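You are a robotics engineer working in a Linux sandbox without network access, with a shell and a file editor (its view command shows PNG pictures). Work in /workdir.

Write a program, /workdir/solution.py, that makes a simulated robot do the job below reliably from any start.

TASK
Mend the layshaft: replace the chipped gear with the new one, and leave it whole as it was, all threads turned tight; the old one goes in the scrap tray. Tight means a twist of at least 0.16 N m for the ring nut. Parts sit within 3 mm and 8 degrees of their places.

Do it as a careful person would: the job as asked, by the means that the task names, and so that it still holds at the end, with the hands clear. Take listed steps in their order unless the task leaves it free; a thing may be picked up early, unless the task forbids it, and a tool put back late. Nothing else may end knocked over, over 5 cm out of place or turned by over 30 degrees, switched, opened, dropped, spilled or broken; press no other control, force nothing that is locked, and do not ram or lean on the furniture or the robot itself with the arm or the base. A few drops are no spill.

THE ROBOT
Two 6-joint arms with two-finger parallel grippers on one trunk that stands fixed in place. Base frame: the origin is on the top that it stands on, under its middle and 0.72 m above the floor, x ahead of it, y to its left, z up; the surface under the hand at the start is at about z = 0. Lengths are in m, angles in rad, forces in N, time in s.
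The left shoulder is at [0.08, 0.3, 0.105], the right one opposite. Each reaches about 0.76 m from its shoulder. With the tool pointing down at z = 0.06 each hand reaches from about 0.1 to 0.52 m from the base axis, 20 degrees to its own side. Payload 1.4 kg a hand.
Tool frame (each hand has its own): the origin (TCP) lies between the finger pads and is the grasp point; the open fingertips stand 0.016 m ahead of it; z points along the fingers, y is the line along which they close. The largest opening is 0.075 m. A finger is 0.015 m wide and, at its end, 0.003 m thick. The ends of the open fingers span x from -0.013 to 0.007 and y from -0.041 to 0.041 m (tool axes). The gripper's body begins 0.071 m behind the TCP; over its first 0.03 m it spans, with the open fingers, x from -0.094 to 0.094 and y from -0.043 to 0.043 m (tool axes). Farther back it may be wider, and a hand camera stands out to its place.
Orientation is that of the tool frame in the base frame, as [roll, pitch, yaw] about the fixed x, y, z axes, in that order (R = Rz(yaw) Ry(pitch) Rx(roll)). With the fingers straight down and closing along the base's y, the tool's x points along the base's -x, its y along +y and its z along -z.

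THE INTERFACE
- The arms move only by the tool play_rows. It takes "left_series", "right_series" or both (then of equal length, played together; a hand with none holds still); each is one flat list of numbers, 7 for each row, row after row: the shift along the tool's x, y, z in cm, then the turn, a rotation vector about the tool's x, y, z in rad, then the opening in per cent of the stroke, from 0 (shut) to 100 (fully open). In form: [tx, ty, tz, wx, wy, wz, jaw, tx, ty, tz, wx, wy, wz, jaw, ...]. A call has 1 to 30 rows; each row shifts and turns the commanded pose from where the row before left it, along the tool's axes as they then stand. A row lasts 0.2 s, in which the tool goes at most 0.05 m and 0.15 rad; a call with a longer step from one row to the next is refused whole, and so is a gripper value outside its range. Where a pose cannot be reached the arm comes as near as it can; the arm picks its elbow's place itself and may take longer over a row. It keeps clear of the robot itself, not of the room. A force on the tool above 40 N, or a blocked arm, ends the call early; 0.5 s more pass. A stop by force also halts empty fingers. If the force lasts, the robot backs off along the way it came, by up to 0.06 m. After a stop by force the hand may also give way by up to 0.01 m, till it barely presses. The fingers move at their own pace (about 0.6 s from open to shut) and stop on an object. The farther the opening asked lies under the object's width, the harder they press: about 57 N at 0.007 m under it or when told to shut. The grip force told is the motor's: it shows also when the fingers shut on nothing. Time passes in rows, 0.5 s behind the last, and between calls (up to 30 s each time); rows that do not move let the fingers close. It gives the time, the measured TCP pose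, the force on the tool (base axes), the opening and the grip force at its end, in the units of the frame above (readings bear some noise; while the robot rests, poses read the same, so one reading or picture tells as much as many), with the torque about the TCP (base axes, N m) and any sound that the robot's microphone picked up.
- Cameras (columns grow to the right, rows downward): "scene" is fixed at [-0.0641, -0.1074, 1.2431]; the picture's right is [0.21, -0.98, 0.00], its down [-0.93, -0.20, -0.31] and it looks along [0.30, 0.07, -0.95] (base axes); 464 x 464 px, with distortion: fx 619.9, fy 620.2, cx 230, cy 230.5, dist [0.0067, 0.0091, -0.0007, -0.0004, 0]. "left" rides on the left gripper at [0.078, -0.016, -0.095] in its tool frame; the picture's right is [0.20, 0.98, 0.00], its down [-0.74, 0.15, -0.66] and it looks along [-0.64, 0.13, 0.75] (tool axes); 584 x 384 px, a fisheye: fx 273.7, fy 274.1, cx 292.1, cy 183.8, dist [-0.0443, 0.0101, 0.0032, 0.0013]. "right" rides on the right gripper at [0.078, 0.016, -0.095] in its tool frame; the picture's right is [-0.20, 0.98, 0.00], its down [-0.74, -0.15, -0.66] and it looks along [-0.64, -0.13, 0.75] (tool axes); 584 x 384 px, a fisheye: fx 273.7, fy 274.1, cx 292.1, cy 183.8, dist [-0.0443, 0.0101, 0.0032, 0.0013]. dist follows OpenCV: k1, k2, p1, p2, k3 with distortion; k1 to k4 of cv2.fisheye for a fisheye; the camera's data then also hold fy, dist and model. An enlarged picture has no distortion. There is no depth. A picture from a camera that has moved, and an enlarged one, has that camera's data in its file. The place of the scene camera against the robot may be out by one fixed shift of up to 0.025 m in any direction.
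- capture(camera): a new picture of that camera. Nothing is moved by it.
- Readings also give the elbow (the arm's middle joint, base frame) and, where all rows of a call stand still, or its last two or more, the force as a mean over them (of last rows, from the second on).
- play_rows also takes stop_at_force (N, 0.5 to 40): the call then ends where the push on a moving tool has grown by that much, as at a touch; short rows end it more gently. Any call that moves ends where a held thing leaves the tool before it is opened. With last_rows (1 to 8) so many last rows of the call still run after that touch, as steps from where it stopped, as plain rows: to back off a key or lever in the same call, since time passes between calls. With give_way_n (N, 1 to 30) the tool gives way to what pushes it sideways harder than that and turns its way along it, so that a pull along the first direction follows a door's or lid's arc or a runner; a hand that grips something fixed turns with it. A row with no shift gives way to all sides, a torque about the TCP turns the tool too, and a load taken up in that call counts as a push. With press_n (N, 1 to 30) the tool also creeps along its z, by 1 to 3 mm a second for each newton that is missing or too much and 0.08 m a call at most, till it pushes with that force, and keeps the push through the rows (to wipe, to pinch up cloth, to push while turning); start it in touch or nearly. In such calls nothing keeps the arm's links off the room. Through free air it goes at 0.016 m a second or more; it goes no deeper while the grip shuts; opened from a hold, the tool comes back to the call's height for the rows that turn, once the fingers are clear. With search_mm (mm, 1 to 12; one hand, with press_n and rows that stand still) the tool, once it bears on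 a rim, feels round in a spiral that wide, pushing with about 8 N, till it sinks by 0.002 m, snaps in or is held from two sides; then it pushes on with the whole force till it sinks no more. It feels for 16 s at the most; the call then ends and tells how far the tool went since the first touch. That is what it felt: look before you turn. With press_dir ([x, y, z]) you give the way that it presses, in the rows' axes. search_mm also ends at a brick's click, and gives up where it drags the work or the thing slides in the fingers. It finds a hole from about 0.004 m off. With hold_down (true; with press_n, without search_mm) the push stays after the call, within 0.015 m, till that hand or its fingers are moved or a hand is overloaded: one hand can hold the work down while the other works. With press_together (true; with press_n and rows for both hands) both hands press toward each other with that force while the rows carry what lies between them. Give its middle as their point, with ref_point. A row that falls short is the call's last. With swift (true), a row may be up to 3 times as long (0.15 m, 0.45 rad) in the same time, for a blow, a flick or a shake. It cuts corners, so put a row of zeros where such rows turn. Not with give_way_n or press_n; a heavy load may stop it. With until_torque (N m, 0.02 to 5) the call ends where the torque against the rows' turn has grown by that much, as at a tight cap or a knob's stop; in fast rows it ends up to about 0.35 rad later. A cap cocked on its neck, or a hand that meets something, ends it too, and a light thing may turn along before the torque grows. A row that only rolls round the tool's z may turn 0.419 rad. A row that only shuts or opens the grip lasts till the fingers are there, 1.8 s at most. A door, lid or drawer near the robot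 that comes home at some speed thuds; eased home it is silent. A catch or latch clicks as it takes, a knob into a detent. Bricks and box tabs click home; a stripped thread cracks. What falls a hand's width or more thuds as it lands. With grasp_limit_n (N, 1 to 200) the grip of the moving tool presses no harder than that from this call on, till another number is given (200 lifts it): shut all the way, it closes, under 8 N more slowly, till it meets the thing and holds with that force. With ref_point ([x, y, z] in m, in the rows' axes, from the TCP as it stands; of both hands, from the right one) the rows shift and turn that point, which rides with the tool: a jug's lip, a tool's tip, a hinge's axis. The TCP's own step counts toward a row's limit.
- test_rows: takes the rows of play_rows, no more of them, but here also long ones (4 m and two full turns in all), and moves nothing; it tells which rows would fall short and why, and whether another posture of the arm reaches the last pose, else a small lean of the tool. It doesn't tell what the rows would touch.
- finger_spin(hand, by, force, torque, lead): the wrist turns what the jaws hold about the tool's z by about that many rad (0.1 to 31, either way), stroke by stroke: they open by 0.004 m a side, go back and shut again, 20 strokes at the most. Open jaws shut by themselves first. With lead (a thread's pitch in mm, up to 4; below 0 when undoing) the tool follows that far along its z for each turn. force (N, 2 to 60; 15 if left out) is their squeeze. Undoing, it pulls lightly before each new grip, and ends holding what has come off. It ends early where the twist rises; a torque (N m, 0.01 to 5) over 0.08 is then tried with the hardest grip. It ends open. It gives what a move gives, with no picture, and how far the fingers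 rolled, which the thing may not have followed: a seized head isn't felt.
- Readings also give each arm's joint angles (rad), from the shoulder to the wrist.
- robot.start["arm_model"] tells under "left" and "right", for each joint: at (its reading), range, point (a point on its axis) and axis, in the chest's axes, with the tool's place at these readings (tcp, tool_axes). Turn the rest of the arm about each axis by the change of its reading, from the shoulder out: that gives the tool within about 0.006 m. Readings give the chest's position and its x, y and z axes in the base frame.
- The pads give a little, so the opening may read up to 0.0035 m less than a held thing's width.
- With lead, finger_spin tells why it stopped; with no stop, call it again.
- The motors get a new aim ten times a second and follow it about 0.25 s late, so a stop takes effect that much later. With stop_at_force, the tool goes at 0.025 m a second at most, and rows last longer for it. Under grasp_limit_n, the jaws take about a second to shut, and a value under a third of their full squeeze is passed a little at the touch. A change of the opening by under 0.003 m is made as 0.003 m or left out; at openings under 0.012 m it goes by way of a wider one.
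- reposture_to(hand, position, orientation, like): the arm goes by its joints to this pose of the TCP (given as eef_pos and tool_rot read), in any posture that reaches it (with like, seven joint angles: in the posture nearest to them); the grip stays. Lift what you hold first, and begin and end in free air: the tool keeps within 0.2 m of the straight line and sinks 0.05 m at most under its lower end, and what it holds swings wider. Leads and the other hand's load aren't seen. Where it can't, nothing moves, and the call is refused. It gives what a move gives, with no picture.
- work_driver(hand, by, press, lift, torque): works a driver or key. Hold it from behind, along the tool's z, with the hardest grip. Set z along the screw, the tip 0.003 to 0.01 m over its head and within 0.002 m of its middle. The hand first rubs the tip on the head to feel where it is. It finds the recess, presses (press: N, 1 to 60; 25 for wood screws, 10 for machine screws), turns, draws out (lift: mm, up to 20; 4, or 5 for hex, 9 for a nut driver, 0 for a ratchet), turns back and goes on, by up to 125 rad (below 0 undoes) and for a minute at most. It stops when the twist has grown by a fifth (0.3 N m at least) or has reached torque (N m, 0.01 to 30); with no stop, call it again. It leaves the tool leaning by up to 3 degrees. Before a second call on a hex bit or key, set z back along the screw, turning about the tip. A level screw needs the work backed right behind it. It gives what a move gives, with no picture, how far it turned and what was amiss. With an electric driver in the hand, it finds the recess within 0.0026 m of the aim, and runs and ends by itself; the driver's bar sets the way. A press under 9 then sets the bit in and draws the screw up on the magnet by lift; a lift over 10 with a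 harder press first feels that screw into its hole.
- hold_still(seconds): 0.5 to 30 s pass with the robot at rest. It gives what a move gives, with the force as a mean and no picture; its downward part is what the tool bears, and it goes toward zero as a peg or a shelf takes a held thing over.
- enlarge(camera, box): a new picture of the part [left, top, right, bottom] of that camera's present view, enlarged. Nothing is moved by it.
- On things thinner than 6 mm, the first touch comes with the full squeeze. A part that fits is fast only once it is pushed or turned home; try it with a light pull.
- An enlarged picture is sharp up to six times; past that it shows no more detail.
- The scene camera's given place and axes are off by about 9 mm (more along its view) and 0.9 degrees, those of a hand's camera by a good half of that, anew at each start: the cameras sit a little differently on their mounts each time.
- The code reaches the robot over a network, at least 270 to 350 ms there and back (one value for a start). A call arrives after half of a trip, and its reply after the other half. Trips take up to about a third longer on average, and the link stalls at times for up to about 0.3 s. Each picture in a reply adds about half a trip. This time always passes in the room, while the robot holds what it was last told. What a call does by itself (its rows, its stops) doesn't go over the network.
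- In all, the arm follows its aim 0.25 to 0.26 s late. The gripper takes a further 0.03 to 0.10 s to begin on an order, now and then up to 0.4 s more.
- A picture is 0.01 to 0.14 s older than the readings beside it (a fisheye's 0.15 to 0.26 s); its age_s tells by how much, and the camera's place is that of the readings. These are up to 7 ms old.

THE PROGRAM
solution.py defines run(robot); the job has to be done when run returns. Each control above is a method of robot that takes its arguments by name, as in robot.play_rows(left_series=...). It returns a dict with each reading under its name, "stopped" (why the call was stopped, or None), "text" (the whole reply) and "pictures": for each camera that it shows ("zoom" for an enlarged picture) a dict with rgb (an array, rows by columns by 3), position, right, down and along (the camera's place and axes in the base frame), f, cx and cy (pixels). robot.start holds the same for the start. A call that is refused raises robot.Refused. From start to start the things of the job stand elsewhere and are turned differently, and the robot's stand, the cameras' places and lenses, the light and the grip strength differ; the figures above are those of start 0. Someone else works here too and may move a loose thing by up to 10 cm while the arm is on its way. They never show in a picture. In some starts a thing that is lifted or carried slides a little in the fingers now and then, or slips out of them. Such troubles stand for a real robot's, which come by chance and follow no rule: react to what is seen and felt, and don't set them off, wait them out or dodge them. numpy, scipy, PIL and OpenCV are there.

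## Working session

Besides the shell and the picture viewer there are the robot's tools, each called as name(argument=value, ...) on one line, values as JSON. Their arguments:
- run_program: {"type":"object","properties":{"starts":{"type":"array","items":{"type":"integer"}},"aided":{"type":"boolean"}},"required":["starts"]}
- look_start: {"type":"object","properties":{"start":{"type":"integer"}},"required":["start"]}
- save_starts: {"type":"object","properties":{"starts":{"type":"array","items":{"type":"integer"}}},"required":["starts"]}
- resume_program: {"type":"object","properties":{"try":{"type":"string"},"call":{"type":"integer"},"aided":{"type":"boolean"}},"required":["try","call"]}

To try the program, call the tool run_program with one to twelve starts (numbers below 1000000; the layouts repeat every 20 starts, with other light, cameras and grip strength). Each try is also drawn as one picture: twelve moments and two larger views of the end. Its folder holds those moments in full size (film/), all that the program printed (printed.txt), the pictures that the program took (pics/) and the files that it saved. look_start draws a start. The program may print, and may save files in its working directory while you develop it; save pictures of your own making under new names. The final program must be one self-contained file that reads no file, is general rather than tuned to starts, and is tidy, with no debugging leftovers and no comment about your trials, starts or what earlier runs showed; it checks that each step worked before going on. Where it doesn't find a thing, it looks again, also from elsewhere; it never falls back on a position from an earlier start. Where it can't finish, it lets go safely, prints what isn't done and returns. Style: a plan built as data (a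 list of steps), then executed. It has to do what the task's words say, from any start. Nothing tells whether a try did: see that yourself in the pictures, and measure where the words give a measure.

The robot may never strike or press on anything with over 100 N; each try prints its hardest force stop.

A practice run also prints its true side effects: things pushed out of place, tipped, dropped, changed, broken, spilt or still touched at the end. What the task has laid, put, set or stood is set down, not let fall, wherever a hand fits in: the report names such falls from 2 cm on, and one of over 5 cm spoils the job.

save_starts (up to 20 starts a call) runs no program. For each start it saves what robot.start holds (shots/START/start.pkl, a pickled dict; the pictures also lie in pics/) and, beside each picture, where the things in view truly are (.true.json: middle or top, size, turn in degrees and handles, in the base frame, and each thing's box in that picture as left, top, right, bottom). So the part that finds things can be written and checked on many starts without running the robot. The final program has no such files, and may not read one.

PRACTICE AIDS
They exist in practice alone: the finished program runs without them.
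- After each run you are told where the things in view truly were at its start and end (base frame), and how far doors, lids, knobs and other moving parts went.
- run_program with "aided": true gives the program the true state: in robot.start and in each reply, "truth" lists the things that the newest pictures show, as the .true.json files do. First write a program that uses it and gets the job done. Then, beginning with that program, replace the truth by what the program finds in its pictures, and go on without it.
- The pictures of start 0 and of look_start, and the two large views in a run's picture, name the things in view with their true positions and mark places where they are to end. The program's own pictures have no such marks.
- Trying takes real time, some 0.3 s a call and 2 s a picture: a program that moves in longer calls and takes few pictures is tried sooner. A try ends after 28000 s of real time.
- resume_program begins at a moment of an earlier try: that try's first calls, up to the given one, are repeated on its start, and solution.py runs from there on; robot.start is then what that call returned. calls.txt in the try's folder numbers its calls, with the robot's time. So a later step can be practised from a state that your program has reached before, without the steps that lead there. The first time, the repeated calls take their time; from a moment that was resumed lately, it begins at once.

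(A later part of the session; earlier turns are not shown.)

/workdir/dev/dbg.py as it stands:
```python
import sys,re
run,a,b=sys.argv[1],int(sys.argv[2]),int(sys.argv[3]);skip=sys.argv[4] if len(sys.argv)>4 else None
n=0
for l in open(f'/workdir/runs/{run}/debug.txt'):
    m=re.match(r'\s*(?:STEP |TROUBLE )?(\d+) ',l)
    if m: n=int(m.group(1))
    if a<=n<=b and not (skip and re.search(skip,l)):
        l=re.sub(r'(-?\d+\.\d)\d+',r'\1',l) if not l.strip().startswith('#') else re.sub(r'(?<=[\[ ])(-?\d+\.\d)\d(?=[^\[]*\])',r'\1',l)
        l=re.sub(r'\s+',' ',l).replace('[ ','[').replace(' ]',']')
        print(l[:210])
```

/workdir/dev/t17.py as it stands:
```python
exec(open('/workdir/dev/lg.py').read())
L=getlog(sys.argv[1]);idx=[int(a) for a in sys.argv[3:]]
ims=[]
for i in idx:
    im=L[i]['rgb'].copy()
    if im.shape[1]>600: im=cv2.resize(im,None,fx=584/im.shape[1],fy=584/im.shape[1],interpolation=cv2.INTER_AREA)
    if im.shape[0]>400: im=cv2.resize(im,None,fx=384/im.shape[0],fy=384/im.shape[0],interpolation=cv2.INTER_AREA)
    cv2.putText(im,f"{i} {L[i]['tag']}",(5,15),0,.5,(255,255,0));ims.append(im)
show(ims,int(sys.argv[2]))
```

```bash
cd /workdir; python3 dev/dbg.py 022_start14 0 14 | cut -c1-180; python3 dev/t17.py 022_start14 2 0 1 2 3; grep -n "STEP" runs/022_start17/debug.txt | sed -n '7,8p'
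```

```text
STEP 0 survey right cpu 0 t 0.0 
 1 attempt/survey/set_jaw r p [397.0 -299.2 115.8] yaw -0 ln 0 q4 1.4 lag [0. -0.6 0. -0. -0. -0.1] F [-0.2 -0.4 -0.7] Mz 0.0 w 75.0 0.1 
 2 survey/travel r p [254.4 -155.5 185.3] yaw 55 ln 18 q4 1.3 lag [-1.5 -0.3 -0.5 -0.3 0.3 0.0] F [2.2 1.4 1.] Mz 0.0 w 75.0 0.0 
 4 survey/sighting r p [-0.6 -0.0 169.4] yaw 50 ln 16 q4 1.3 lag [0.6 0.0 0.5 0.1 -0.0 -0.6] F [-4.8 -6.8 -5.2] Mz 0.0 w 75.0 0.0 
 #1 plate [0 0 27 33] FAILED 
 6 survey/travel r p [203.0 -97.9 184.4] yaw 25 ln 18 q4 1.3 lag [1.3 0.0 0.3 -0.2 -0.2 0.0] F [1.7 -0.7 1.1] Mz 0.0 w 75.0 0.1 
 8 survey/sighting r p [-0.1 -0.6 170.2] yaw 45 ln 16 q4 1.4 lag [0.2 0.4 -0.2 0.6 0. 0.9] F [3.6 4.4 3.] Mz -0.0 w 75.0 0.1 
 #3 plate [0 0 29 32] FAILED 
 10 survey/travel r p [304.5 -175.2 183.7] yaw 80 ln 18 q4 1.4 lag [-3.6 0.2 1.1 -0.4 0.2 -0.4] F [-3.3 -3.2 -3.9] Mz 0.0 w 75.0 0.0 
 12 survey/sighting r p [-3.5 0.1 169.0] yaw 49 ln 16 q4 1.3 lag [3.4 -0.1 0.9 0.1 0.0 -0.4] F [-5. -5.3 -4.1] Mz 0.0 w 75.0 0.0 
 #5 plate [0 0 27 33] FAILED 
TROUBLE 13 the shaft's plate is not in sight 
STEP 13 let_go cpu 1 t 18.0 
 14 attempt/let_go/set_jaw r p [-3.5 0.1 169.0] yaw 49 ln 16 q4 1.3 lag [3.4 -0.1 0.9 0.1 0.0 -0.4] F [-3.5 -3. -3.4] Mz 0.0 w 75.0 0.1 
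222:STEP 201 scrap chipped gear cpu 20 t 414.3
262:STEP 240 mount new gear cpu 26 t 482.0
```

View /workdir/m0.png

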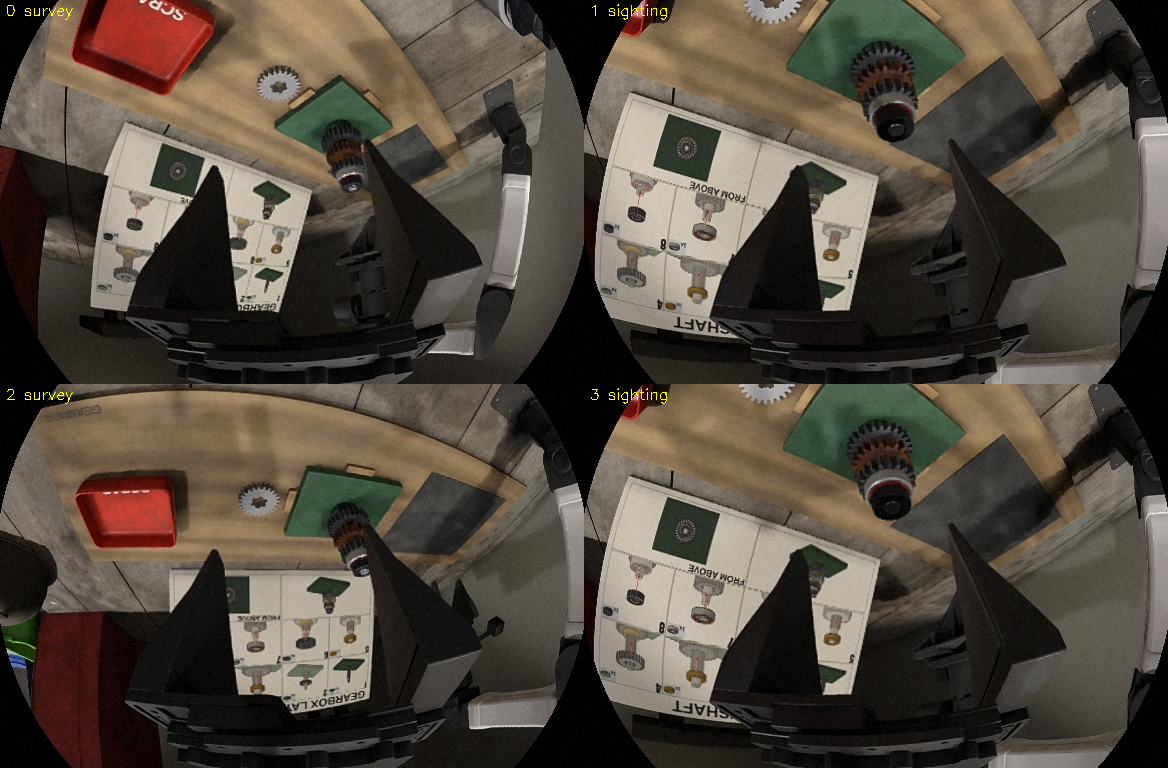

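```bash
cd /workdir; for r in runs/022_* runs/020_*; do echo $r survey-fail $(awk '/STEP .* unscrew/{exit} /FAILED/{n++} END{print n+0}' $r/debug.txt) later-fail $(awk '/STEP .* unscrew/{f=1} f&&/FAILED/{n++} END{print n+0}' $r/debug.txt) $(grep calib $r/debug.txt | awk '{print $2}'); done | grep -v "start14"; python3 dev/dbg.py 022_start17 201 240 'plate|set_jaw' | sed 's/in tool [^]]*]//' | cut -c1-150 | grep -v "descend\|settle"
```

```text
runs/022_start10 survey-fail 0 later-fail 0 0.80 0.67
runs/022_start11 survey-fail 0 later-fail 0 0.78 0.80
runs/022_start12 survey-fail 0 later-fail 0 0.90 0.75
runs/022_start16 survey-fail 0 later-fail 0 0.79 0.81
runs/022_start17 survey-fail 0 later-fail 0 0.57 0.60
runs/022_start18 survey-fail 0 later-fail 0 0.68 0.61
runs/022_start21 survey-fail 0 later-fail 0 0.67 0.61
runs/022_start4 survey-fail 0 later-fail 0 0.66 0.67
runs/022_start7 survey-fail 0 later-fail 0 0.67 0.55
runs/020_start1 survey-fail 0 later-fail 0 0.53 0.64
runs/020_start10 survey-fail 0 later-fail 0 0.65 0.67
runs/020_start15 survey-fail 0 later-fail 0 0.68 0.58
runs/020_start19 survey-fail 0 later-fail 0 0.59 0.51
runs/020_start2 survey-fail 1 later-fail 0 0.64 0.65
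runs/020_start4 survey-fail 0 later-fail 0 0.58 0.54
runs/020_start6 survey-fail 0 later-fail 0 0.61 0.69
runs/020_start9 survey-fail 0 later-fail 0 0.64 0.55
STEP 201 scrap chipped gear cpu 20 t 414.3 
 202 park/travel l p [82.8 248.2 110.9] yaw -1 ln 2 q4 1.4 lag [-1.0 -0.2 -2.0 -0.1 0.2 -0.0] F [-0.1 0.5 2.] Mz -0.0 w 74.9 0.0 
 203 lookouts/travel r p [-14.9 -260.8 138.7] yaw 22 ln 3 q4 1.3 lag [1.6 0.1 1.2 0.1 -0.5 0.0] F [3.2 1.9 2.] Mz 0.0 w 75.0 0.0 
 #48 tray None true [(array([20., -290.]), -90.0)] 
 205 lookouts/travel r p [22.0 -289.5 140.3] yaw 13 ln 5 q4 1.3 lag [-0.8 0.3 -0.2 -0.1 0.5 -0.1] F [-4. -1.4 -3.5] Mz 0.0 w 75.0 0.0 
 #49 tray (array([16.8, -292.0]), 85) true [(array([20., -290.]), -90.0)] 
 207 fetch/travel r p [1.1 2. 140.6] yaw 55 ln 14 q4 1.3 lag [-0.7 -1.3 -2.5 -0.4 -0.0 0.3] F [-0.8 -1.3 -0.7] Mz -0.0 w 75.0 0.1 
 #51 chipped gear 0.56 [0.2 0.3 67.4] tilt [0. -0.1] yaw -150.0  true [0. 0. 68.] -90.0 0 
 214 slide/feel r p [-0.3 2.1 142.2] yaw 56 ln 14 q4 1.3 lag [0.8 -1.4 -0.0 -0.2 0.1 -0.4] F [-4.9 -6.9 -6.6] Mz 0.0 w 50.2 38.6 
 #52 chipped gear 0.67 [-1.2 0.8 139.0] tilt [-0.4 -0.5] yaw -89.7  true [0. -1. 140.] -90.0 1 
 216 lookouts/travel r p [-20.9 -301.1 139.9] yaw 30 ln 4 q4 1.3 lag [-1.1 -0.0 0.0 0.4 0.2 0.5] F [4.6 0.6 0.3] Mz -0.0 w 50.2 38.6 
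 #53 tray None true [(array([20., -290.]), -90.0)] 
 218 lookouts/travel r p [19.6 -288.5 141.2] yaw 14 ln 4 q4 1.3 lag [1.4 -0.5 -1.2 -0.3 0.2 -0.8] F [-3.6 0.2 -4.] Mz 0.0 w 50.2 37.9 
 #54 tray None true [(array([20., -290.]), -90.0)] 
 220 lookouts/travel r p [-73.0 -282.2 139.9] yaw 62 ln 4 q4 1.3 lag [-1.4 0.2 0.0 0.3 -0.1 1.0] F [2.8 1.1 0.4] Mz -0.0 w 50.2 37.8 
 #55 tray (array([33.4, -302.3]), 1) true [(array([20., -290.]), -90.0)] 
 222 set_down/travel r p [30.6 -298.8 52.7] yaw 11 ln 13 q4 0.8 lag [4.2 -3.1 -1.5 -0.0 -0.3 -0.7] F [0.2 -0.8 0.9] Mz 0.0 w 50.2 38.3 
 #56 chipped gear 0.64 [29.1 -299.1 49.5] tilt [0.3 0.1] yaw -74.9  true [29. -299. 55.] -135.0 1 
 225 set_down/feel r p [36.5 -305.4 14.7] yaw 10 ln 14 q4 0.6 lag [-1.5 3.4 -0.1 0.1 -0.1 0.5] F [-4. 1. -0.7] Mz 0.0 w 50.2 38.0 stopped in row 16 (r
 226 set_down/feel r p [36.3 -305.5 14.2] yaw 10 ln 14 q4 0.6 lag [-1.3 3.4 -0.1 0.1 -0.1 0.5] F [-4.8 -0.2 1.6] Mz 0.0 w 50.2 38.1 stopped in row 3 (
 228 set_down/release r p [37.8 -303.9 42.8] yaw 10 ln 14 q4 0.7 lag [-2.9 1.9 1.3 0.1 -0.1 0.4] F [0.4 0. -3.] Mz 0.0 w 61.2 0.1 
 #57 chipped gear 0.64 [36.2 -308.1 11.1] tilt [0.3 0.8] yaw -15.8  true [37. -307. 16.] -136.0 0 
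 231 lookouts/travel r p [-4.4 -308.6 139.7] yaw 10 ln 4 q4 1.3 lag [-1.4 -0.6 0.2 -0.2 0.4 -0.2] F [3.8 0.6 2.6] Mz 0.0 w 75.0 0.0 
 #58 tray None true [(array([21., -292.]), -90.0)] 
 233 lookouts/travel r p [21.8 -289.6 141.3] yaw 13 ln 4 q4 1.3 lag [-0.7 0.4 -1.3 -0.1 -0.2 0.2] F [-3.7 -1.5 -2.4] Mz 0.0 w 75.0 0.1 
 #59 tray None true [(array([21., -292.]), -90.0)] 
 235 lookouts/travel r p [-75.0 -282.3 139.4] yaw 62 ln 4 q4 1.3 lag [0.4 0.3 0.5 0.3 -0.1 0.3] F [1.1 -0.1 -1.] Mz -0.0 w 75.0 0.0 
 #60 tray None true [(array([21., -292.]), -90.0)] 
 237 lookouts/travel r p [25.6 -163.6 139.5] yaw 36 ln 4 q4 1.3 lag [1.6 0.8 0.5 -0.4 0.0 -1.0] F [-4. -3.4 -3.4] Mz 0.0 w 75.0 0.1 
 #61 tray None true [(array([21., -292.]), -90.0)] 
 239 lookouts/travel r p [-96.3 -170.4 140.1] yaw 60 ln 3 q4 1.3 lag [1.1 -0.7 -0.1 0.4 -0.3 0.8] F [2.8 2.8 2.5] Mz -0.0 w 75.0 0.1 
 #62 tray (array([23.6, -295.5]), 88) true [(array([21., -292.]), -90.0)] 
STEP 240 mount new gear cpu 26 t 482.0 
```

```bash
cd /workdir; ls dev; wc -l dev/p*.py
```

```text
base0.py
build.sh
dbg.py
ed.py
kin.py
lg.py
mont.py
old_p2b.py
old_p3.py
old_p3b.py
old_p4.py
old_p4b.py
p1_geo.py
p2_vis.py
p2b_parts.py
p3_hand.py
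p4_job.py
t1.py
t10.py
t11.py
t12.py
t13.py
t14.py
t15.py
t16.py
t17.py
t18.py
t19.py
t2.py
t20.py
t21.py
t22.py
t23.py
t3.py
t4.py
t5.py
t6.py
t7.py
t8.py
t9.py
vis.py
x1.py
x2.py
x3.py
x4.py
x5.py
x6.py
x7.py
x8.py
x9.py
x_common.py
  125 dev/p1_geo.py
  246 dev/p2_vis.py
  270 dev/p2b_parts.py
  254 dev/p3_hand.py
  564 dev/p4_job.py
 1459 total
```

```bash
cd /workdir; cat dev/p1_geo.py dev/p2_vis.py
```

```text
"""Replaces the chipped gear of a gearbox layshaft.

All work is planned in the shaft's frame: origin on the bench under the shaft, z up.
Each hand finds its own joint and camera errors from pictures of the shaft's green plate.
"""
from itertools import product

import cv2
import numpy as np
from scipy.ndimage import gaussian_filter1d
from scipy.optimize import least_squares
from scipy.spatial.transform import Rotation

MM = 1e-3
DEG = np.pi / 180
UP = np.array([0.0, 0.0, 1.0])


class Trouble(Exception):
    """A step did not work."""


# ---------------------------------------------------------------- geometry

def pose(position=(0, 0, 0), rotation=np.eye(3)):
    frame = np.eye(4)
    frame[:3, :3], frame[:3, 3] = rotation, position
    return frame


def inverse(frame):
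    return pose(-frame[:3, :3].T @ frame[:3, 3], frame[:3, :3].T)


def turn(vector):
    return cv2.Rodrigues(np.asarray(vector, float))[0]


def turn_vector(rotation):
    return Rotation.from_matrix(rotation).as_rotvec()


def twist(six):
    return pose(six[:3], turn(six[3:6]))


def apply(frame, points):
    return np.asarray(points) @ frame[:3, :3].T + frame[:3, 3]


def shifted(frame, by):
    return pose(frame[:3, 3] + by, frame[:3, :3])


def at_height(frame, z):
    return shifted(frame, UP * (z - frame[2, 3]))


def difference(goal, frame):
    """Shift and turn, in the outer axes, that lead from frame to goal."""
    return np.r_[goal[:3, 3] - frame[:3, 3], turn_vector(goal[:3, :3] @ frame[:3, :3].T)]


def displaced(frame, six):
    return pose(frame[:3, 3] + six[:3], turn(six[3:]) @ frame[:3, :3])


def upright(position, yaw=0.0):
    return pose(position, turn(UP * yaw))


def heading(frame):
    return np.arctan2(-frame[0, 1], frame[1, 1])


def pointing(yaw, lean=0.0):
    """Tool axes with the fingers down, leaning away from the camera about their closing line."""
    return turn(UP * yaw) @ turn([0, -lean, 0]) @ np.diag([-1.0, 1.0, -1.0])


def wrap(angle, period=2 * np.pi):
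    return (angle + period / 2) % period - period / 2


def unit(vectors):
    return vectors / (np.linalg.norm(vectors, axis=-1, keepdims=True) + 1e-12)


class Chain:
    """Kinematics of one arm in the base frame."""
    JOINTS = [0, 1, 3, 4, 5, 6]

    def __init__(self, model, chest):
        self.home, self.limits, points, axes = (
            np.array(model[key], float)[self.JOINTS] for key in ("at", "range", "point", "axis"))
        self.points, self.axes = points + chest, unit(axes)
        self.tool = pose(np.add(model["tcp"], chest),
                         Rotation.from_matrix(np.transpose(model["tool_axes"])).as_matrix())

    def walk(self, joints):
        """The tool's pose and its Jacobian."""
        frame, points, axes = np.eye(4), [], []
        for point, axis, angle in zip(self.points, self.axes, joints - self.home):
            points.append(apply(frame, point))
            axes.append(frame[:3, :3] @ axis)
            rotation = turn(axis * angle)
            frame = frame @ pose(point - rotation @ point, rotation)
        frame = frame @ self.tool
        return frame, np.c_[np.cross(axes, frame[:3, 3] - points), axes].T

    def forward(self, joints):
        return self.walk(joints)[0]

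    def solve(self, goal, joints):
        """The joint angles nearest to the given ones that reach the goal, or None."""
        joints = np.array(joints)
        for _ in range(40):
            frame, jacobian = self.walk(joints)
            error = difference(goal, frame)
            if np.abs(error).max() < 1e-5:
                return joints
            step = np.linalg.solve(jacobian.T @ jacobian + 1e-6 * np.eye(6), jacobian.T @ error)
            joints += step * min(1.0, 0.4 / np.abs(step).max())
        return None


# ---------------------------------------------------------------- pictures

class View:
    """A picture with its lens."""

    def __init__(self, picture):
        self.image = np.asarray(picture["rgb"], np.float32)
        self.focal = np.array([picture["f"], picture.get("fy", picture["f"])])
        self.centre = np.array([picture["cx"], picture["cy"]])
        self.fisheye = picture["dist"] if picture.get("model") == "fisheye" else None
        axes = np.c_[picture["right"], picture["down"], picture["along"]]
        self.told = pose(picture["position"], Rotation.from_matrix(axes).as_matrix())

    def project(self, points):
        """Pixels of points given in the camera's frame."""
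        flat, depth = points[..., :2], points[..., 2:]
        if self.fisheye is None:
            return flat / np.maximum(depth, 1e-4) * self.focal + self.centre
        radius = np.linalg.norm(flat, axis=-1, keepdims=True) + 1e-12
        angle = np.arctan2(radius, depth)
        bent = angle * np.polyval(np.r_[self.fisheye[::-1], 1], angle ** 2)
        return flat / radius * bent * self.focal + self.centre

    def pixels(self, millimetres, ray):
        """How many whole pixels these lengths cover at the end of the ray."""
        return np.ceil(np.multiply(millimetres, MM) * self.focal[0] / np.linalg.norm(ray))

    def sample(self, pixels, image=None):
        """Colours at these pixels; NaN outside the picture."""
        image = self.image if image is None else image
        grid = pixels.reshape(-1, pixels.shape[-2], 2).astype(np.float32)
        colours = cv2.remap(image, grid, None, cv2.INTER_LINEAR, borderValue=(np.nan,) * 4)
        return colours.reshape(pixels.shape[:-1] + image.shape[2:])

    def outline(self, frame, points, tangents):
        """Pixels of edge points and the edges' normals in the picture."""
        pixels = self.project(apply(frame, points))
        along = unit(self.project(apply(frame, points + 1e-4 * tangents)) - pixels)
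        return pixels, np.stack([-along[..., 1], along[..., 0]], -1)

    def from_above(self, camera, middle, half, cell, blur=0.5):
        """The picture laid on the level plane through middle, and that plane's points."""
        steps = np.arange(-half, half + cell / 2, cell)
        grid = np.stack(np.meshgrid(steps, steps, [0.0], indexing="ij"), -1)[:, :, 0] + middle
        return self.sample(self.project(apply(inverse(camera), grid)),
                           cv2.GaussianBlur(self.image, (0, 0), blur)), grid


def greenness(colours):
    return (colours[..., 1] - colours[..., 0]) / (colours[..., 1] + colours[..., 0] + 12)


def darkness(colours):
    return -np.log(colours.mean(-1) + 12)


def trace(view, frame, points, tangents, reach, measure):
    """Looks across each model edge, reach pixels either way, for the steepest change.

    measure turns the colours along those lines into the steepness that counts. Gives the
    model points, the pixels found, the normals and the steepness there.
    """
    pixels, normals = view.outline(frame, points, tangents)
    steps = np.arange(-reach - 4, reach + 4.1, 0.5)
    lines = pixels[:, None] + steps[:, None] * normals[:, None]
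    along = normals[:, None, ::-1] * [1, -1]
    steep = np.nan_to_num(measure(sum(view.sample(lines + k * along) for k in (-1, 0, 1)) / 3))
    best = steep[:, 8:-8].argmax(1) + 8
    before, peak, after = (steep[np.arange(len(best)), best + k] for k in (-1, 0, 1))
    fine = np.clip((before - after) / np.minimum(before - 2 * peak + after, -1e-9) / 2, -1, 1)
    found = pixels + (steps[best] + fine / 2)[:, None] * normals
    return points, found, normals, np.where((peak >= before) & (peak >= after), peak, 0)


def fall(values):
    return -2 * gaussian_filter1d(values, 2.0, axis=1, order=1)


def darkening(lines):
    return fall(darkness(lines))


def leaving_green(lines):
    level = np.nan_to_num(lines[..., 1] + lines[..., 0]).mean(1, keepdims=True)
    green_before = np.roll(gaussian_filter1d(greenness(lines), 2.0, axis=1), 6, axis=1) > 0.04
    return fall((lines[..., 1] - lines[..., 0]) / (level + 12)) * green_before


def clear(edges, least):
    return tuple(column[edges[3] > least] for column in edges)


def misfit(view, frame, edges):
    points, found, normals, _ = edges
    return ((view.project(apply(frame, points)) - found) * normals).sum(1)


def robust(residuals, size, slack):
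    """Minimises residuals(x) -> (measured, prior); far-off measurements count little."""
    def weighed(x):
        measured, prior = residuals(x)
        return np.r_[np.sign(measured) * np.sqrt(np.log1p((measured / slack) ** 2)), prior]
    return least_squares(weighed, np.zeros(size), x_scale=0.01, max_nfev=15).x


def polyline(corners, spacing):
    points, tangents = [], []
    for start, end in zip(corners[:-1], corners[1:]):
        count = max(1, round(np.linalg.norm(end - start) / spacing))
        points.append(start + np.outer((np.arange(count) + 0.5) / count, end - start))
        tangents.append(np.tile(unit(end - start), (count, 1)))
    return np.vstack(points), np.vstack(tangents)


def circle(radius, height, count):
    angles = np.arange(count) * 2 * np.pi / count
    outward = np.c_[np.cos(angles), np.sin(angles), np.zeros(count)]
    return outward * radius + UP * height, np.cross(UP, outward)


# ---------------------------------------------------------------- the plate and the fingers

BOARD_TOP = 12 * MM
PLATE_HALF = np.array([60, 70]) * MM
PLATE_TOP = 28.5 * MM
PLATE_ROUND = 2 * MM
PLATE_POINTS = 70
SHAFT_TOP = 126 * MM
TIP_AHEAD = 16 * MM
FINGER_OUTLINE = np.array([[-13, 0, 5.5], [-4.5, 0, 16], [6, 0, 16], [6, 1.0, 16.2],
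                           [6, 2.2, 16.7], [6, 3.1, 15.6], [6, 6.1, -1]]) * MM


def rectangle(half_sides, height, spacing):
    corners = np.array([[1, -1], [1, 1], [-1, 1], [-1, -1], [1, -1]]) * half_sides
    return polyline(np.c_[corners, np.full(5, height)], spacing)


def per_side(points, half_sides):
    """How many of these points lie on each side of a rectangle, fewest first."""
    return np.sort((np.c_[points[:, :2], -points[:, :2]] > np.tile(half_sides, 2) - 2.1 * MM).sum(0))


def plate_outline(eye):
    """The plate's rounded top edges as seen from eye, less those over a side in plain view."""
    points, tangents = rectangle(PLATE_HALF, PLATE_TOP, 2.5 * MM)
    outward = np.cross(tangents, UP)
    slant = np.arctan2(((points - eye) * outward).sum(1), eye[2] - PLATE_TOP)
    grazed = np.maximum(slant, 0)[:, None]
    points += PLATE_ROUND * ((np.cos(grazed) - 1) * outward + (np.sin(grazed) - 1) * UP)
    return points[slant > -6 * DEG], tangents[slant > -6 * DEG]


def fit_plate(view, camera, reaches, hints=lambda camera: []):
    """Refines the camera's pose in the shaft's frame; gives how many edge points agree, and it.

    hints gives the misfits of a camera pose to whatever else is known.
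    """
    start, change = camera, np.zeros(6)
    spread = np.r_[[20 * MM] * 3, [4 * DEG] * 3]
    for reach in view.pixels(reaches, camera[:3, 3] - UP * PLATE_TOP):
        edges = clear(trace(view, inverse(camera), *plate_outline(camera[:3, 3]), reach,
                            leaving_green), 0.025)
        if len(edges[0]) < 20:
            return 0, camera

        def residuals(x):
            moved = start @ twist(change + x)
            return misfit(view, inverse(moved), edges), np.r_[(change + x) / spread, hints(moved)]
        change = change + robust(residuals, 6, reach / 8)
        camera = start @ twist(change)
    sides = per_side(edges[0][np.abs(misfit(view, inverse(camera), edges)) < 0.7], PLATE_HALF)
    return sides.sum() * (sides[1] >= 10), camera


def find_rectangle(view, camera, middle, half_sides, shade, yaws):
    """The pose and score of the level rectangle whose shade best exceeds that of its surround."""
    cell, border = 4 * MM, 20 * MM
    colours, grid = view.from_above(camera, middle, 0.32, cell)
    shades = np.nan_to_num(shade(colours))
    steps = np.arange(-30, 31) * cell
    offsets = np.stack(np.meshgrid(steps, steps, indexing="ij"), -1)
    best, found = -np.inf, None
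    for yaw in yaws:
        beyond = (np.abs(offsets @ turn(UP * yaw)[:2, :2]) - half_sides).max(-1)
        inside, around = (beyond < 0) & (beyond > -1.5 * border), (beyond > 0) & (beyond < border)
        score = cv2.filter2D(shades, -1, inside / inside.sum() - around / around.sum(),
                             borderType=cv2.BORDER_CONSTANT)
        if score.max() > best:
            best = score.max()
            found = upright(grid[np.unravel_index(score.argmax(), score.shape)] * [1, 1, 0], yaw)
    return found, best


def find_plate(view, camera, near):
    """The rough pose of the plate, or None."""
    plate, score = find_rectangle(view, camera, [*near[:2], PLATE_TOP], PLATE_HALF,
                                  lambda colours: np.clip(greenness(colours), -0.15, 0.15),
                                  np.arange(-44, 45, 4) * DEG)
    return plate if score > 0.06 else None


def locate_camera(view, camera):
    """The camera's pose in the shaft's frame from a picture of the plate, or None."""
    plate = find_plate(view, camera, (0, 0))
    guesses = [camera] if plate is None else [camera, inverse(plate) @ camera]
    agreeing, camera = max((fit_plate(view, guess, reaches) for guess in guesses
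                            for reaches in ((3, 3, 2, 1, 1), (12, 8, 4, 3, 2, 1))),
                           key=lambda fitted: fitted[0])
    return camera if agreeing >= PLATE_POINTS else None


def finger_outline(side, width):
    corners = (FINGER_OUTLINE + [0, width / 2, 0]) * [1, side, 1]
    return polyline(corners[::-side], 0.7 * MM)


def fit_mount(views, mount, width):
    """The camera's true pose on the gripper, from the open fingertips in like pictures."""
    view = views[0]
    shade = darkness(cv2.GaussianBlur(np.max([v.image for v in views], 0), (0, 0), 1.2))
    slope = np.stack(np.gradient(shade)[::-1], -1)
    slope = (slope / (np.linalg.norm(slope, axis=-1, keepdims=True) + 0.03)).astype(np.float32)
    shifts = np.stack(np.meshgrid(*[np.arange(-60, 61)] * 2), -1).reshape(-1, 1, 2)
    outlines = [finger_outline(side, width) for side in (-1, 1)]
    tips, seen = [], []
    for points, tangents in outlines:
        pixels, normals = view.outline(inverse(mount), points, tangents)
        score = -np.nansum(view.sample(pixels + shifts, slope) * normals, (1, 2))
        tips.append(points.mean(0))
        seen.append(view.project(apply(inverse(mount), tips[-1])) + shifts[score.argmax(), 0])
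    shift = least_squares(lambda x: (view.project(apply(
        inverse(shifted(mount, x)), tips)) - seen).ravel(), np.zeros(3), x_scale=MM).x
    mount = shifted(mount, shift)
    points, tangents = (np.vstack(column) for column in zip(*outlines))
    spread = np.r_[[5 * MM] * 3, [0.1 * DEG] * 3]
    for reach in (5, 3, 2):
        traced = [clear(trace(v, inverse(mount), points, tangents, reach, darkening), 0.06)
                  for v in views]
        edges = tuple(np.concatenate(column) for column in zip(*traced))
        mount = displaced(mount, robust(lambda x: (
            misfit(view, inverse(displaced(mount, x)), edges), x / spread), 6, 0.7))
    agreeing = (np.abs(misfit(view, inverse(mount), edges)) < 1).sum()
    return mount, agreeing / (len(points) * len(views))
```

```bash
cd /workdir; cat dev/p2b_parts.py
```

```text
# ---------------------------------------------------------------- the parts

ALIKE = 0.33
SEARCH_REACH = 0.2
CHAMFER = 0.83 * MM
SPLINE_YAW = 90 * DEG
SPLINE_PITCH = 60 * DEG
TOOTH = np.array([[-2.5, 1.8], [0.04, 1.56], [2.1, 0.72]]) * MM
SLOT = np.array([[8.52, 2.52], [10.57, 2.52]]) * MM
HUES = {"steel": (0, 0), "red": (0.5, 0.11), "bronze": (0.16, 0.54), "rust": (0.22, 0.16)}


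def repeated(flank, count):
    """The closed outline of count like teeth, from the corners of one flank."""
    corners = np.c_[np.r_[flank * [1, -1], flank[::-1]], np.zeros(2 * len(flank))]
    return np.vstack([corners @ turn(UP * 2 * np.pi * k / count).T for k in range(count)]
                     + [corners[:1]])


def flat_loop(points, tangents):
    return points, tangents, np.tile(UP, (len(points), 2, 1))


def ring_loops(outer, inner, height):
    """The circular edges of a chamfered ring, with the normals of the two faces at each."""
    low, high = CHAMFER, height - CHAMFER
    profile = [(outer - CHAMFER, 0), (outer, low), (outer, high), (outer - CHAMFER, height),
               (inner + CHAMFER, height), (inner, high), (inner, low), (inner + CHAMFER, 0)]
    for corner, (radius, z) in enumerate(profile):
        points, tangents = circle(radius, z, int(8 * radius / MM))
        slopes = (corner + np.array([[-2], [-1]])) * 45 * DEG
        yield points, tangents, np.cos(slopes) * np.cross(tangents, UP)[:, None] + np.sin(slopes) * UP


class Part:
    """A ring or gear. Its frame lies in the middle of its foot, with x along a spline slot."""

    def __init__(self, name, hue, seat, diameter, height, bore=0.0, teeth=0, seal=()):
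        self.name, self.seat, self.diameter, self.height = name, seat, diameter, height
        self.hue, self.bore, self.teeth = hue, bore, teeth
        self.frame, self.last_seen, self.misses = upright(UP * seat, SPLINE_YAW), None, []
        if teeth:
            loops = [flat_loop(*polyline(corners + UP * height, 0.8 * MM)) for corners in (
                repeated(TOOTH + [teeth * MM, 0], teeth), repeated(SLOT, 6))]
        else:
            loops = [*ring_loops(diameter / 2, bore / 2, height),
                     *(flat_loop(*circle(edge / 2, height - CHAMFER, 100)) for edge in seal)]
        self.points, self.tangents, self.faces = (np.vstack(column) for column in zip(*loops))

    def lose(self, frame):
        self.frame, self.last_seen = None, frame

    def edges(self, eye):
        """Its edge points and their tangents in sight of an eye given in its own frame."""
        if eye[2] < 0:
            points, tangents = self.edges(eye * [1, 1, -1] + UP * self.height)
            return points * [1, 1, -1] + UP * self.height, tangents
        rays = unit(eye - self.points)
        facing = np.sort((self.faces * rays[:, None]).sum(-1))
        rise = self.height - CHAMFER - self.points[:, 2:]
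        at_top = np.linalg.norm((self.points + rays * rise / rays[:, 2:].clip(0.01))[:, :2], axis=1)
        in_bore = np.linalg.norm(self.points[:, :2], axis=1) < self.bore / 2 + 2 * CHAMFER
        hidden = in_bore & (rise[:, 0] > CHAMFER) & (at_top > self.bore / 2)
        keep = (facing[:, 1] > 0) & (np.abs(facing[:, 0] - 0.15) > 0.15) & ~hidden
        return self.points[keep], self.tangents[keep]


def edge_field(image, blur):
    """How clearly and which way an edge runs at each pixel, as a doubled angle."""
    shades = cv2.GaussianBlur(np.log(image + 12), (0, 0), blur)
    slope = np.gradient(shades, axis=1) + 1j * np.gradient(shades, axis=0)
    power = (np.abs(slope) ** 2).sum(-1)
    field = np.nan_to_num((slope ** 2).sum(-1)) / (
        np.nan_to_num(power) + 6 * np.median(np.r_[power[np.isfinite(power)], 0]) + 1e-6)
    return np.dstack([field.real, field.imag]).astype(np.float32)


def weights(directions):
    """Weights for the edge field along an outline; edges that all run one way sum to nothing."""
    doubled = np.c_[directions[:, 0] ** 2 - directions[:, 1] ** 2, 2 * directions.prod(1)]
    doubled -= doubled.mean(0)
    return doubled / (doubled ** 2).sum()


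def contrast(lines):
    slopes = gaussian_filter1d(lines, 2.0, axis=1, order=1) / (lines.mean(1, keepdims=True) + 12)
    return 2 * np.linalg.norm(slopes, axis=-1)


def likeness(view, field, frame, part):
    """How well the picture's edges follow those of the part at this pose in the camera's frame."""
    pixels, normals = view.outline(frame, *part.edges(inverse(frame)[:3, 3]))
    return np.nansum(view.sample(pixels[None], field)[0] * weights(normals))


def match_poses(view, camera, part, poses, reach, cell):
    """Slides each pose of a part over the picture, level and within reach.

    Gives the scores by pose and shift, the tooth phase that each score is for, and the shifts.
    """
    eye, middle = camera[:3, 3], apply(poses[0], UP * part.height)
    half = int((part.diameter / 2 + part.height) / cell)
    pixel = np.linalg.norm(eye - middle) / view.focal[0]
    colours, grid = view.from_above(camera, middle, reach + half * cell, cell, 0.4 * cell / pixel)
    field, inner = edge_field(colours, 0.9), np.s_[half:-half, half:-half]
    phases = np.arange(0, 2 * np.pi / part.teeth, 3 * cell / part.diameter) if part.teeth else [0]

    def cast(points):
        return (points + (eye - points) * (middle - points)[:, 2:] / (eye - points)[:, 2:] - middle)[:, :2]

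    def score(frame):
        points, tangents = part.edges(apply(inverse(frame), eye))
        if reach == SEARCH_REACH:
            top = points[:, 2] > part.height / 2
            points, tangents = points[top], tangents[top]
        flat, ahead = (cast(apply(frame, points + step * tangents)) for step in (0, 1e-4))
        cells = np.clip(np.round(flat / cell).astype(int), -half, half)
        kernel = np.zeros((2 * half + 1, 2 * half + 1, 2), np.float32)
        np.add.at(kernel, tuple(cells.T + half), weights(unit(ahead - flat)) * [1, -1])
        return sum(cv2.filter2D(field[..., k], -1, kernel[..., k]) for k in (0, 1))[inner]

    scores = np.array([[score(frame @ upright(0, phase)) for phase in phases] for frame in poses])
    return scores.max(1), np.take(phases, scores.argmax(1)), grid[inner] - middle


def peaks(scores, spacing):
    """The indices of the local maxima, the highest first."""
    found = np.argwhere(scores == cv2.dilate(scores, np.ones((int(spacing),) * 2)))
    return sorted(map(tuple, found), key=lambda index: -scores[index])


def spot_flat(view, camera, part, near):
    """Poses on the bench at which the part seems to lie flat, the likeliest first."""
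    found = []
    for z in (0, BOARD_TOP, PLATE_TOP):
        frame = pose([*near[:2], z])
        (scores,), _, shifts = match_poses(view, camera, part, [frame], SEARCH_REACH, MM)
        found += [(scores[index], shifted(frame, shifts[index]))
                  for index in peaks(scores, part.diameter / MM)[:12]]
    return [frame for score, frame in sorted(found, key=lambda item: -item[0]) if score > 0.15]


def spot_lumps(view, camera, part, near):
    """Points at which edges of all directions crowd within the part's size, the likeliest first."""
    cell = 1.5 * MM
    colours, grid = view.from_above(camera, [*near[:2], PLATE_TOP], SEARCH_REACH, cell)
    field, size = edge_field(colours, 0.9), part.diameter / cell
    strength, direction = (cv2.GaussianBlur(values, (0, 0), 0.3 * size)
                           for values in (np.linalg.norm(field, axis=-1), field))
    crowding = strength - np.linalg.norm(direction, axis=-1)
    return [grid[index] for index in peaks(crowding, size) if crowding[index] > 0.2]


def attitudes(part, middle, eye):
    """The poses of a part round this middle in which the eye sees one of its faces."""
    poses = [upright(middle, yaw) @ twist([0, 0, 0, slant, 0, 0]) @ pose(-UP * part.height / 2)
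             for slant in np.arange(0, 91, 15) * DEG
             for yaw in np.linspace(0, 2 * np.pi, 1 + int(24 * np.sin(slant)), endpoint=False)]
    return [frame for frame in poses if abs(frame[:3, 2] @ unit(eye - middle)) > 0.38]


def fit_part(view, field, frame, part):
    """Refines a part's pose in the camera's frame; gives its likeness there and the pose."""
    if part.teeth:
        frame = max((frame @ upright(0, 2 * np.pi * k / part.teeth) for k in range(part.teeth // 2)),
                    key=lambda turned: likeness(view, field, turned, part))
    start, change = frame, np.zeros(6)
    spread = np.r_[[3 * MM] * 3, 3 * DEG, 3 * DEG, (3 if part.teeth else 0.01) * DEG]
    for reach in view.pixels((0.65, 0.45, 0.3, 0.25, 0.25), frame[:3, 3]):
        edges = clear(trace(view, frame, *part.edges(inverse(frame)[:3, 3]), reach, contrast), 0.01)
        if len(edges[0]) < 30:
            return 0.0, frame
        change = change + robust(lambda x: (
            misfit(view, start @ twist(change + x), edges), (change + x) / spread), 6, reach / 3)
        frame = start @ twist(change)
    return likeness(view, field, frame, part), frame


def has_hue(view, frame, part):
    """Tells whether the face of a part at this pose in the camera's frame has its colour."""
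    face = circle(0.37 * part.diameter, part.height * (inverse(frame)[2, 3] > 0), 40)[0]
    colours = np.nan_to_num(view.sample(view.project(apply(frame, face))[None])[0]) + 4
    hue = np.median((colours[:, :2] - colours[:, 1:]) / (colours[:, :2] + colours[:, 1:]), 0)
    distances = {name: np.linalg.norm(hue - typical) for name, typical in HUES.items()}
    return distances[part.hue] < min(distances.values()) + 0.12


def find_part(view, camera, part, guesses, reach, cell=0.3 * MM):
    """The part's likeness and pose near the best of these guesses."""
    scores, phases, shifts = match_poses(view, camera, part, guesses, reach, cell)
    field = edge_field(view.image, view.pixels(0.22, guesses[0][:3, 3] - camera[:3, 3]))
    fitted = []
    for k in np.argsort(-scores.max((1, 2)))[:3]:
        index = np.unravel_index(scores[k].argmax(), scores[k].shape)
        frame = shifted(guesses[k], shifts[index]) @ upright(0, phases[k][index])
        fitted.append(fit_part(view, field, inverse(camera) @ frame, part))
    score, frame = max(fitted, key=lambda item: item[0])
    return score * has_hue(view, frame, part), camera @ frame


def anchor_camera(view, camera, nut):
    """Sharpens a camera pose by where the seated nut shows; None if the two do not agree."""
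    score, frame = find_part(view, camera, nut, [nut.frame], 12 * MM)
    top = apply(inverse(camera) @ frame, UP * nut.height)

    def hints(moved):
        gap = apply(inverse(moved) @ nut.frame, UP * nut.height) - top
        return np.r_[np.cross(gap, unit(top)) / (0.05 * MM), gap @ unit(top) / (0.5 * MM)]
    agreeing, camera = fit_plate(view, camera, (8, 5, 3, 2, 1, 1), hints)
    return camera if score > ALIKE and agreeing >= PLATE_POINTS else None


def layshaft_parts():
    return {part.name: part for part in (
        Part("ring nut", "steel", 114 * MM, 28 * MM, 11 * MM, bore=12.5 * MM),
        Part("bearing", "red", 102 * MM, 35 * MM, 11 * MM, bore=15 * MM, seal=(20.85 * MM, 29 * MM)),
        Part("small gear", "steel", 90 * MM, 43 * MM, 12 * MM, teeth=20),
        Part("spacer", "bronze", 80 * MM, 30 * MM, 10 * MM, bore=20.65 * MM),
        Part("chipped gear", "rust", 68 * MM, 51 * MM, 12 * MM, teeth=24),
        Part("new gear", "steel", 68 * MM, 51 * MM, 12 * MM, teeth=24))}


# ---------------------------------------------------------------- the scrap tray

TRAY_HALF = np.array([65, 55]) * MM
TRAY_RIM = 40 * MM
TRAY_FLOOR = 16 * MM


def redness(colours):
    return (colours[..., 0] - colours[..., 1]) / (colours[..., 0] + colours[..., 1] + 12)


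def leaving_red(lines):
    red = gaussian_filter1d(redness(lines), 2.0, axis=1)
    return fall(redness(lines)) * (np.roll(red, 6, axis=1) > 0.28)


def tray_outline(eye):
    """The straight stretches of the tray's outline as seen from an eye in its own frame."""
    points, tangents = rectangle(TRAY_HALF, TRAY_RIM, 3 * MM)
    points[((points - eye) * np.cross(tangents, UP)).sum(1) < 0, 2] = BOARD_TOP
    keep = (TRAY_HALF - np.abs(points[:, :2])).max(1) > 12 * MM
    return points[keep], tangents[keep]


def fit_tray(view, camera, tray):
    """Refines the tray's pose; gives how many edge points bear it out, and the pose."""
    for reach in view.pixels((16, 10, 5, 3), camera[:3, 3] - tray[:3, 3]):
        frame = inverse(camera) @ tray
        edges = clear(trace(view, frame, *tray_outline(inverse(frame)[:3, 3]), reach,
                            leaving_red), 0.04)
        if len(edges[0]) < 30:
            return 0, tray
        x = robust(lambda x: (misfit(view, frame @ upright([x[0], x[1], 0], x[2]), edges),
                              x / [20 * MM, 20 * MM, 10 * DEG]), 3, reach / 3)
        tray = tray @ upright([x[0], x[1], 0], x[2])
    sides = per_side(edges[0][np.abs(misfit(view, inverse(camera) @ tray, edges)) < 4], TRAY_HALF)
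    return sides.sum() * (sides[1] >= 6), tray


def find_tray(view, camera, near):
    """The tray's pose in the shaft's frame, or None."""
    rough, score = find_rectangle(view, camera, [*near[:2], (BOARD_TOP + TRAY_RIM) / 2], TRAY_HALF,
                                  lambda colours: np.clip(redness(colours) - 0.3, 0, 0.15),
                                  np.arange(0, 180, 6) * DEG)
    agreeing, tray = max((fit_tray(view, camera, rough @ upright(0, yaw)) for yaw in (0, 90 * DEG)),
                         key=lambda fitted: fitted[0])
    return tray if score > 0.04 and agreeing >= 40 else None
```

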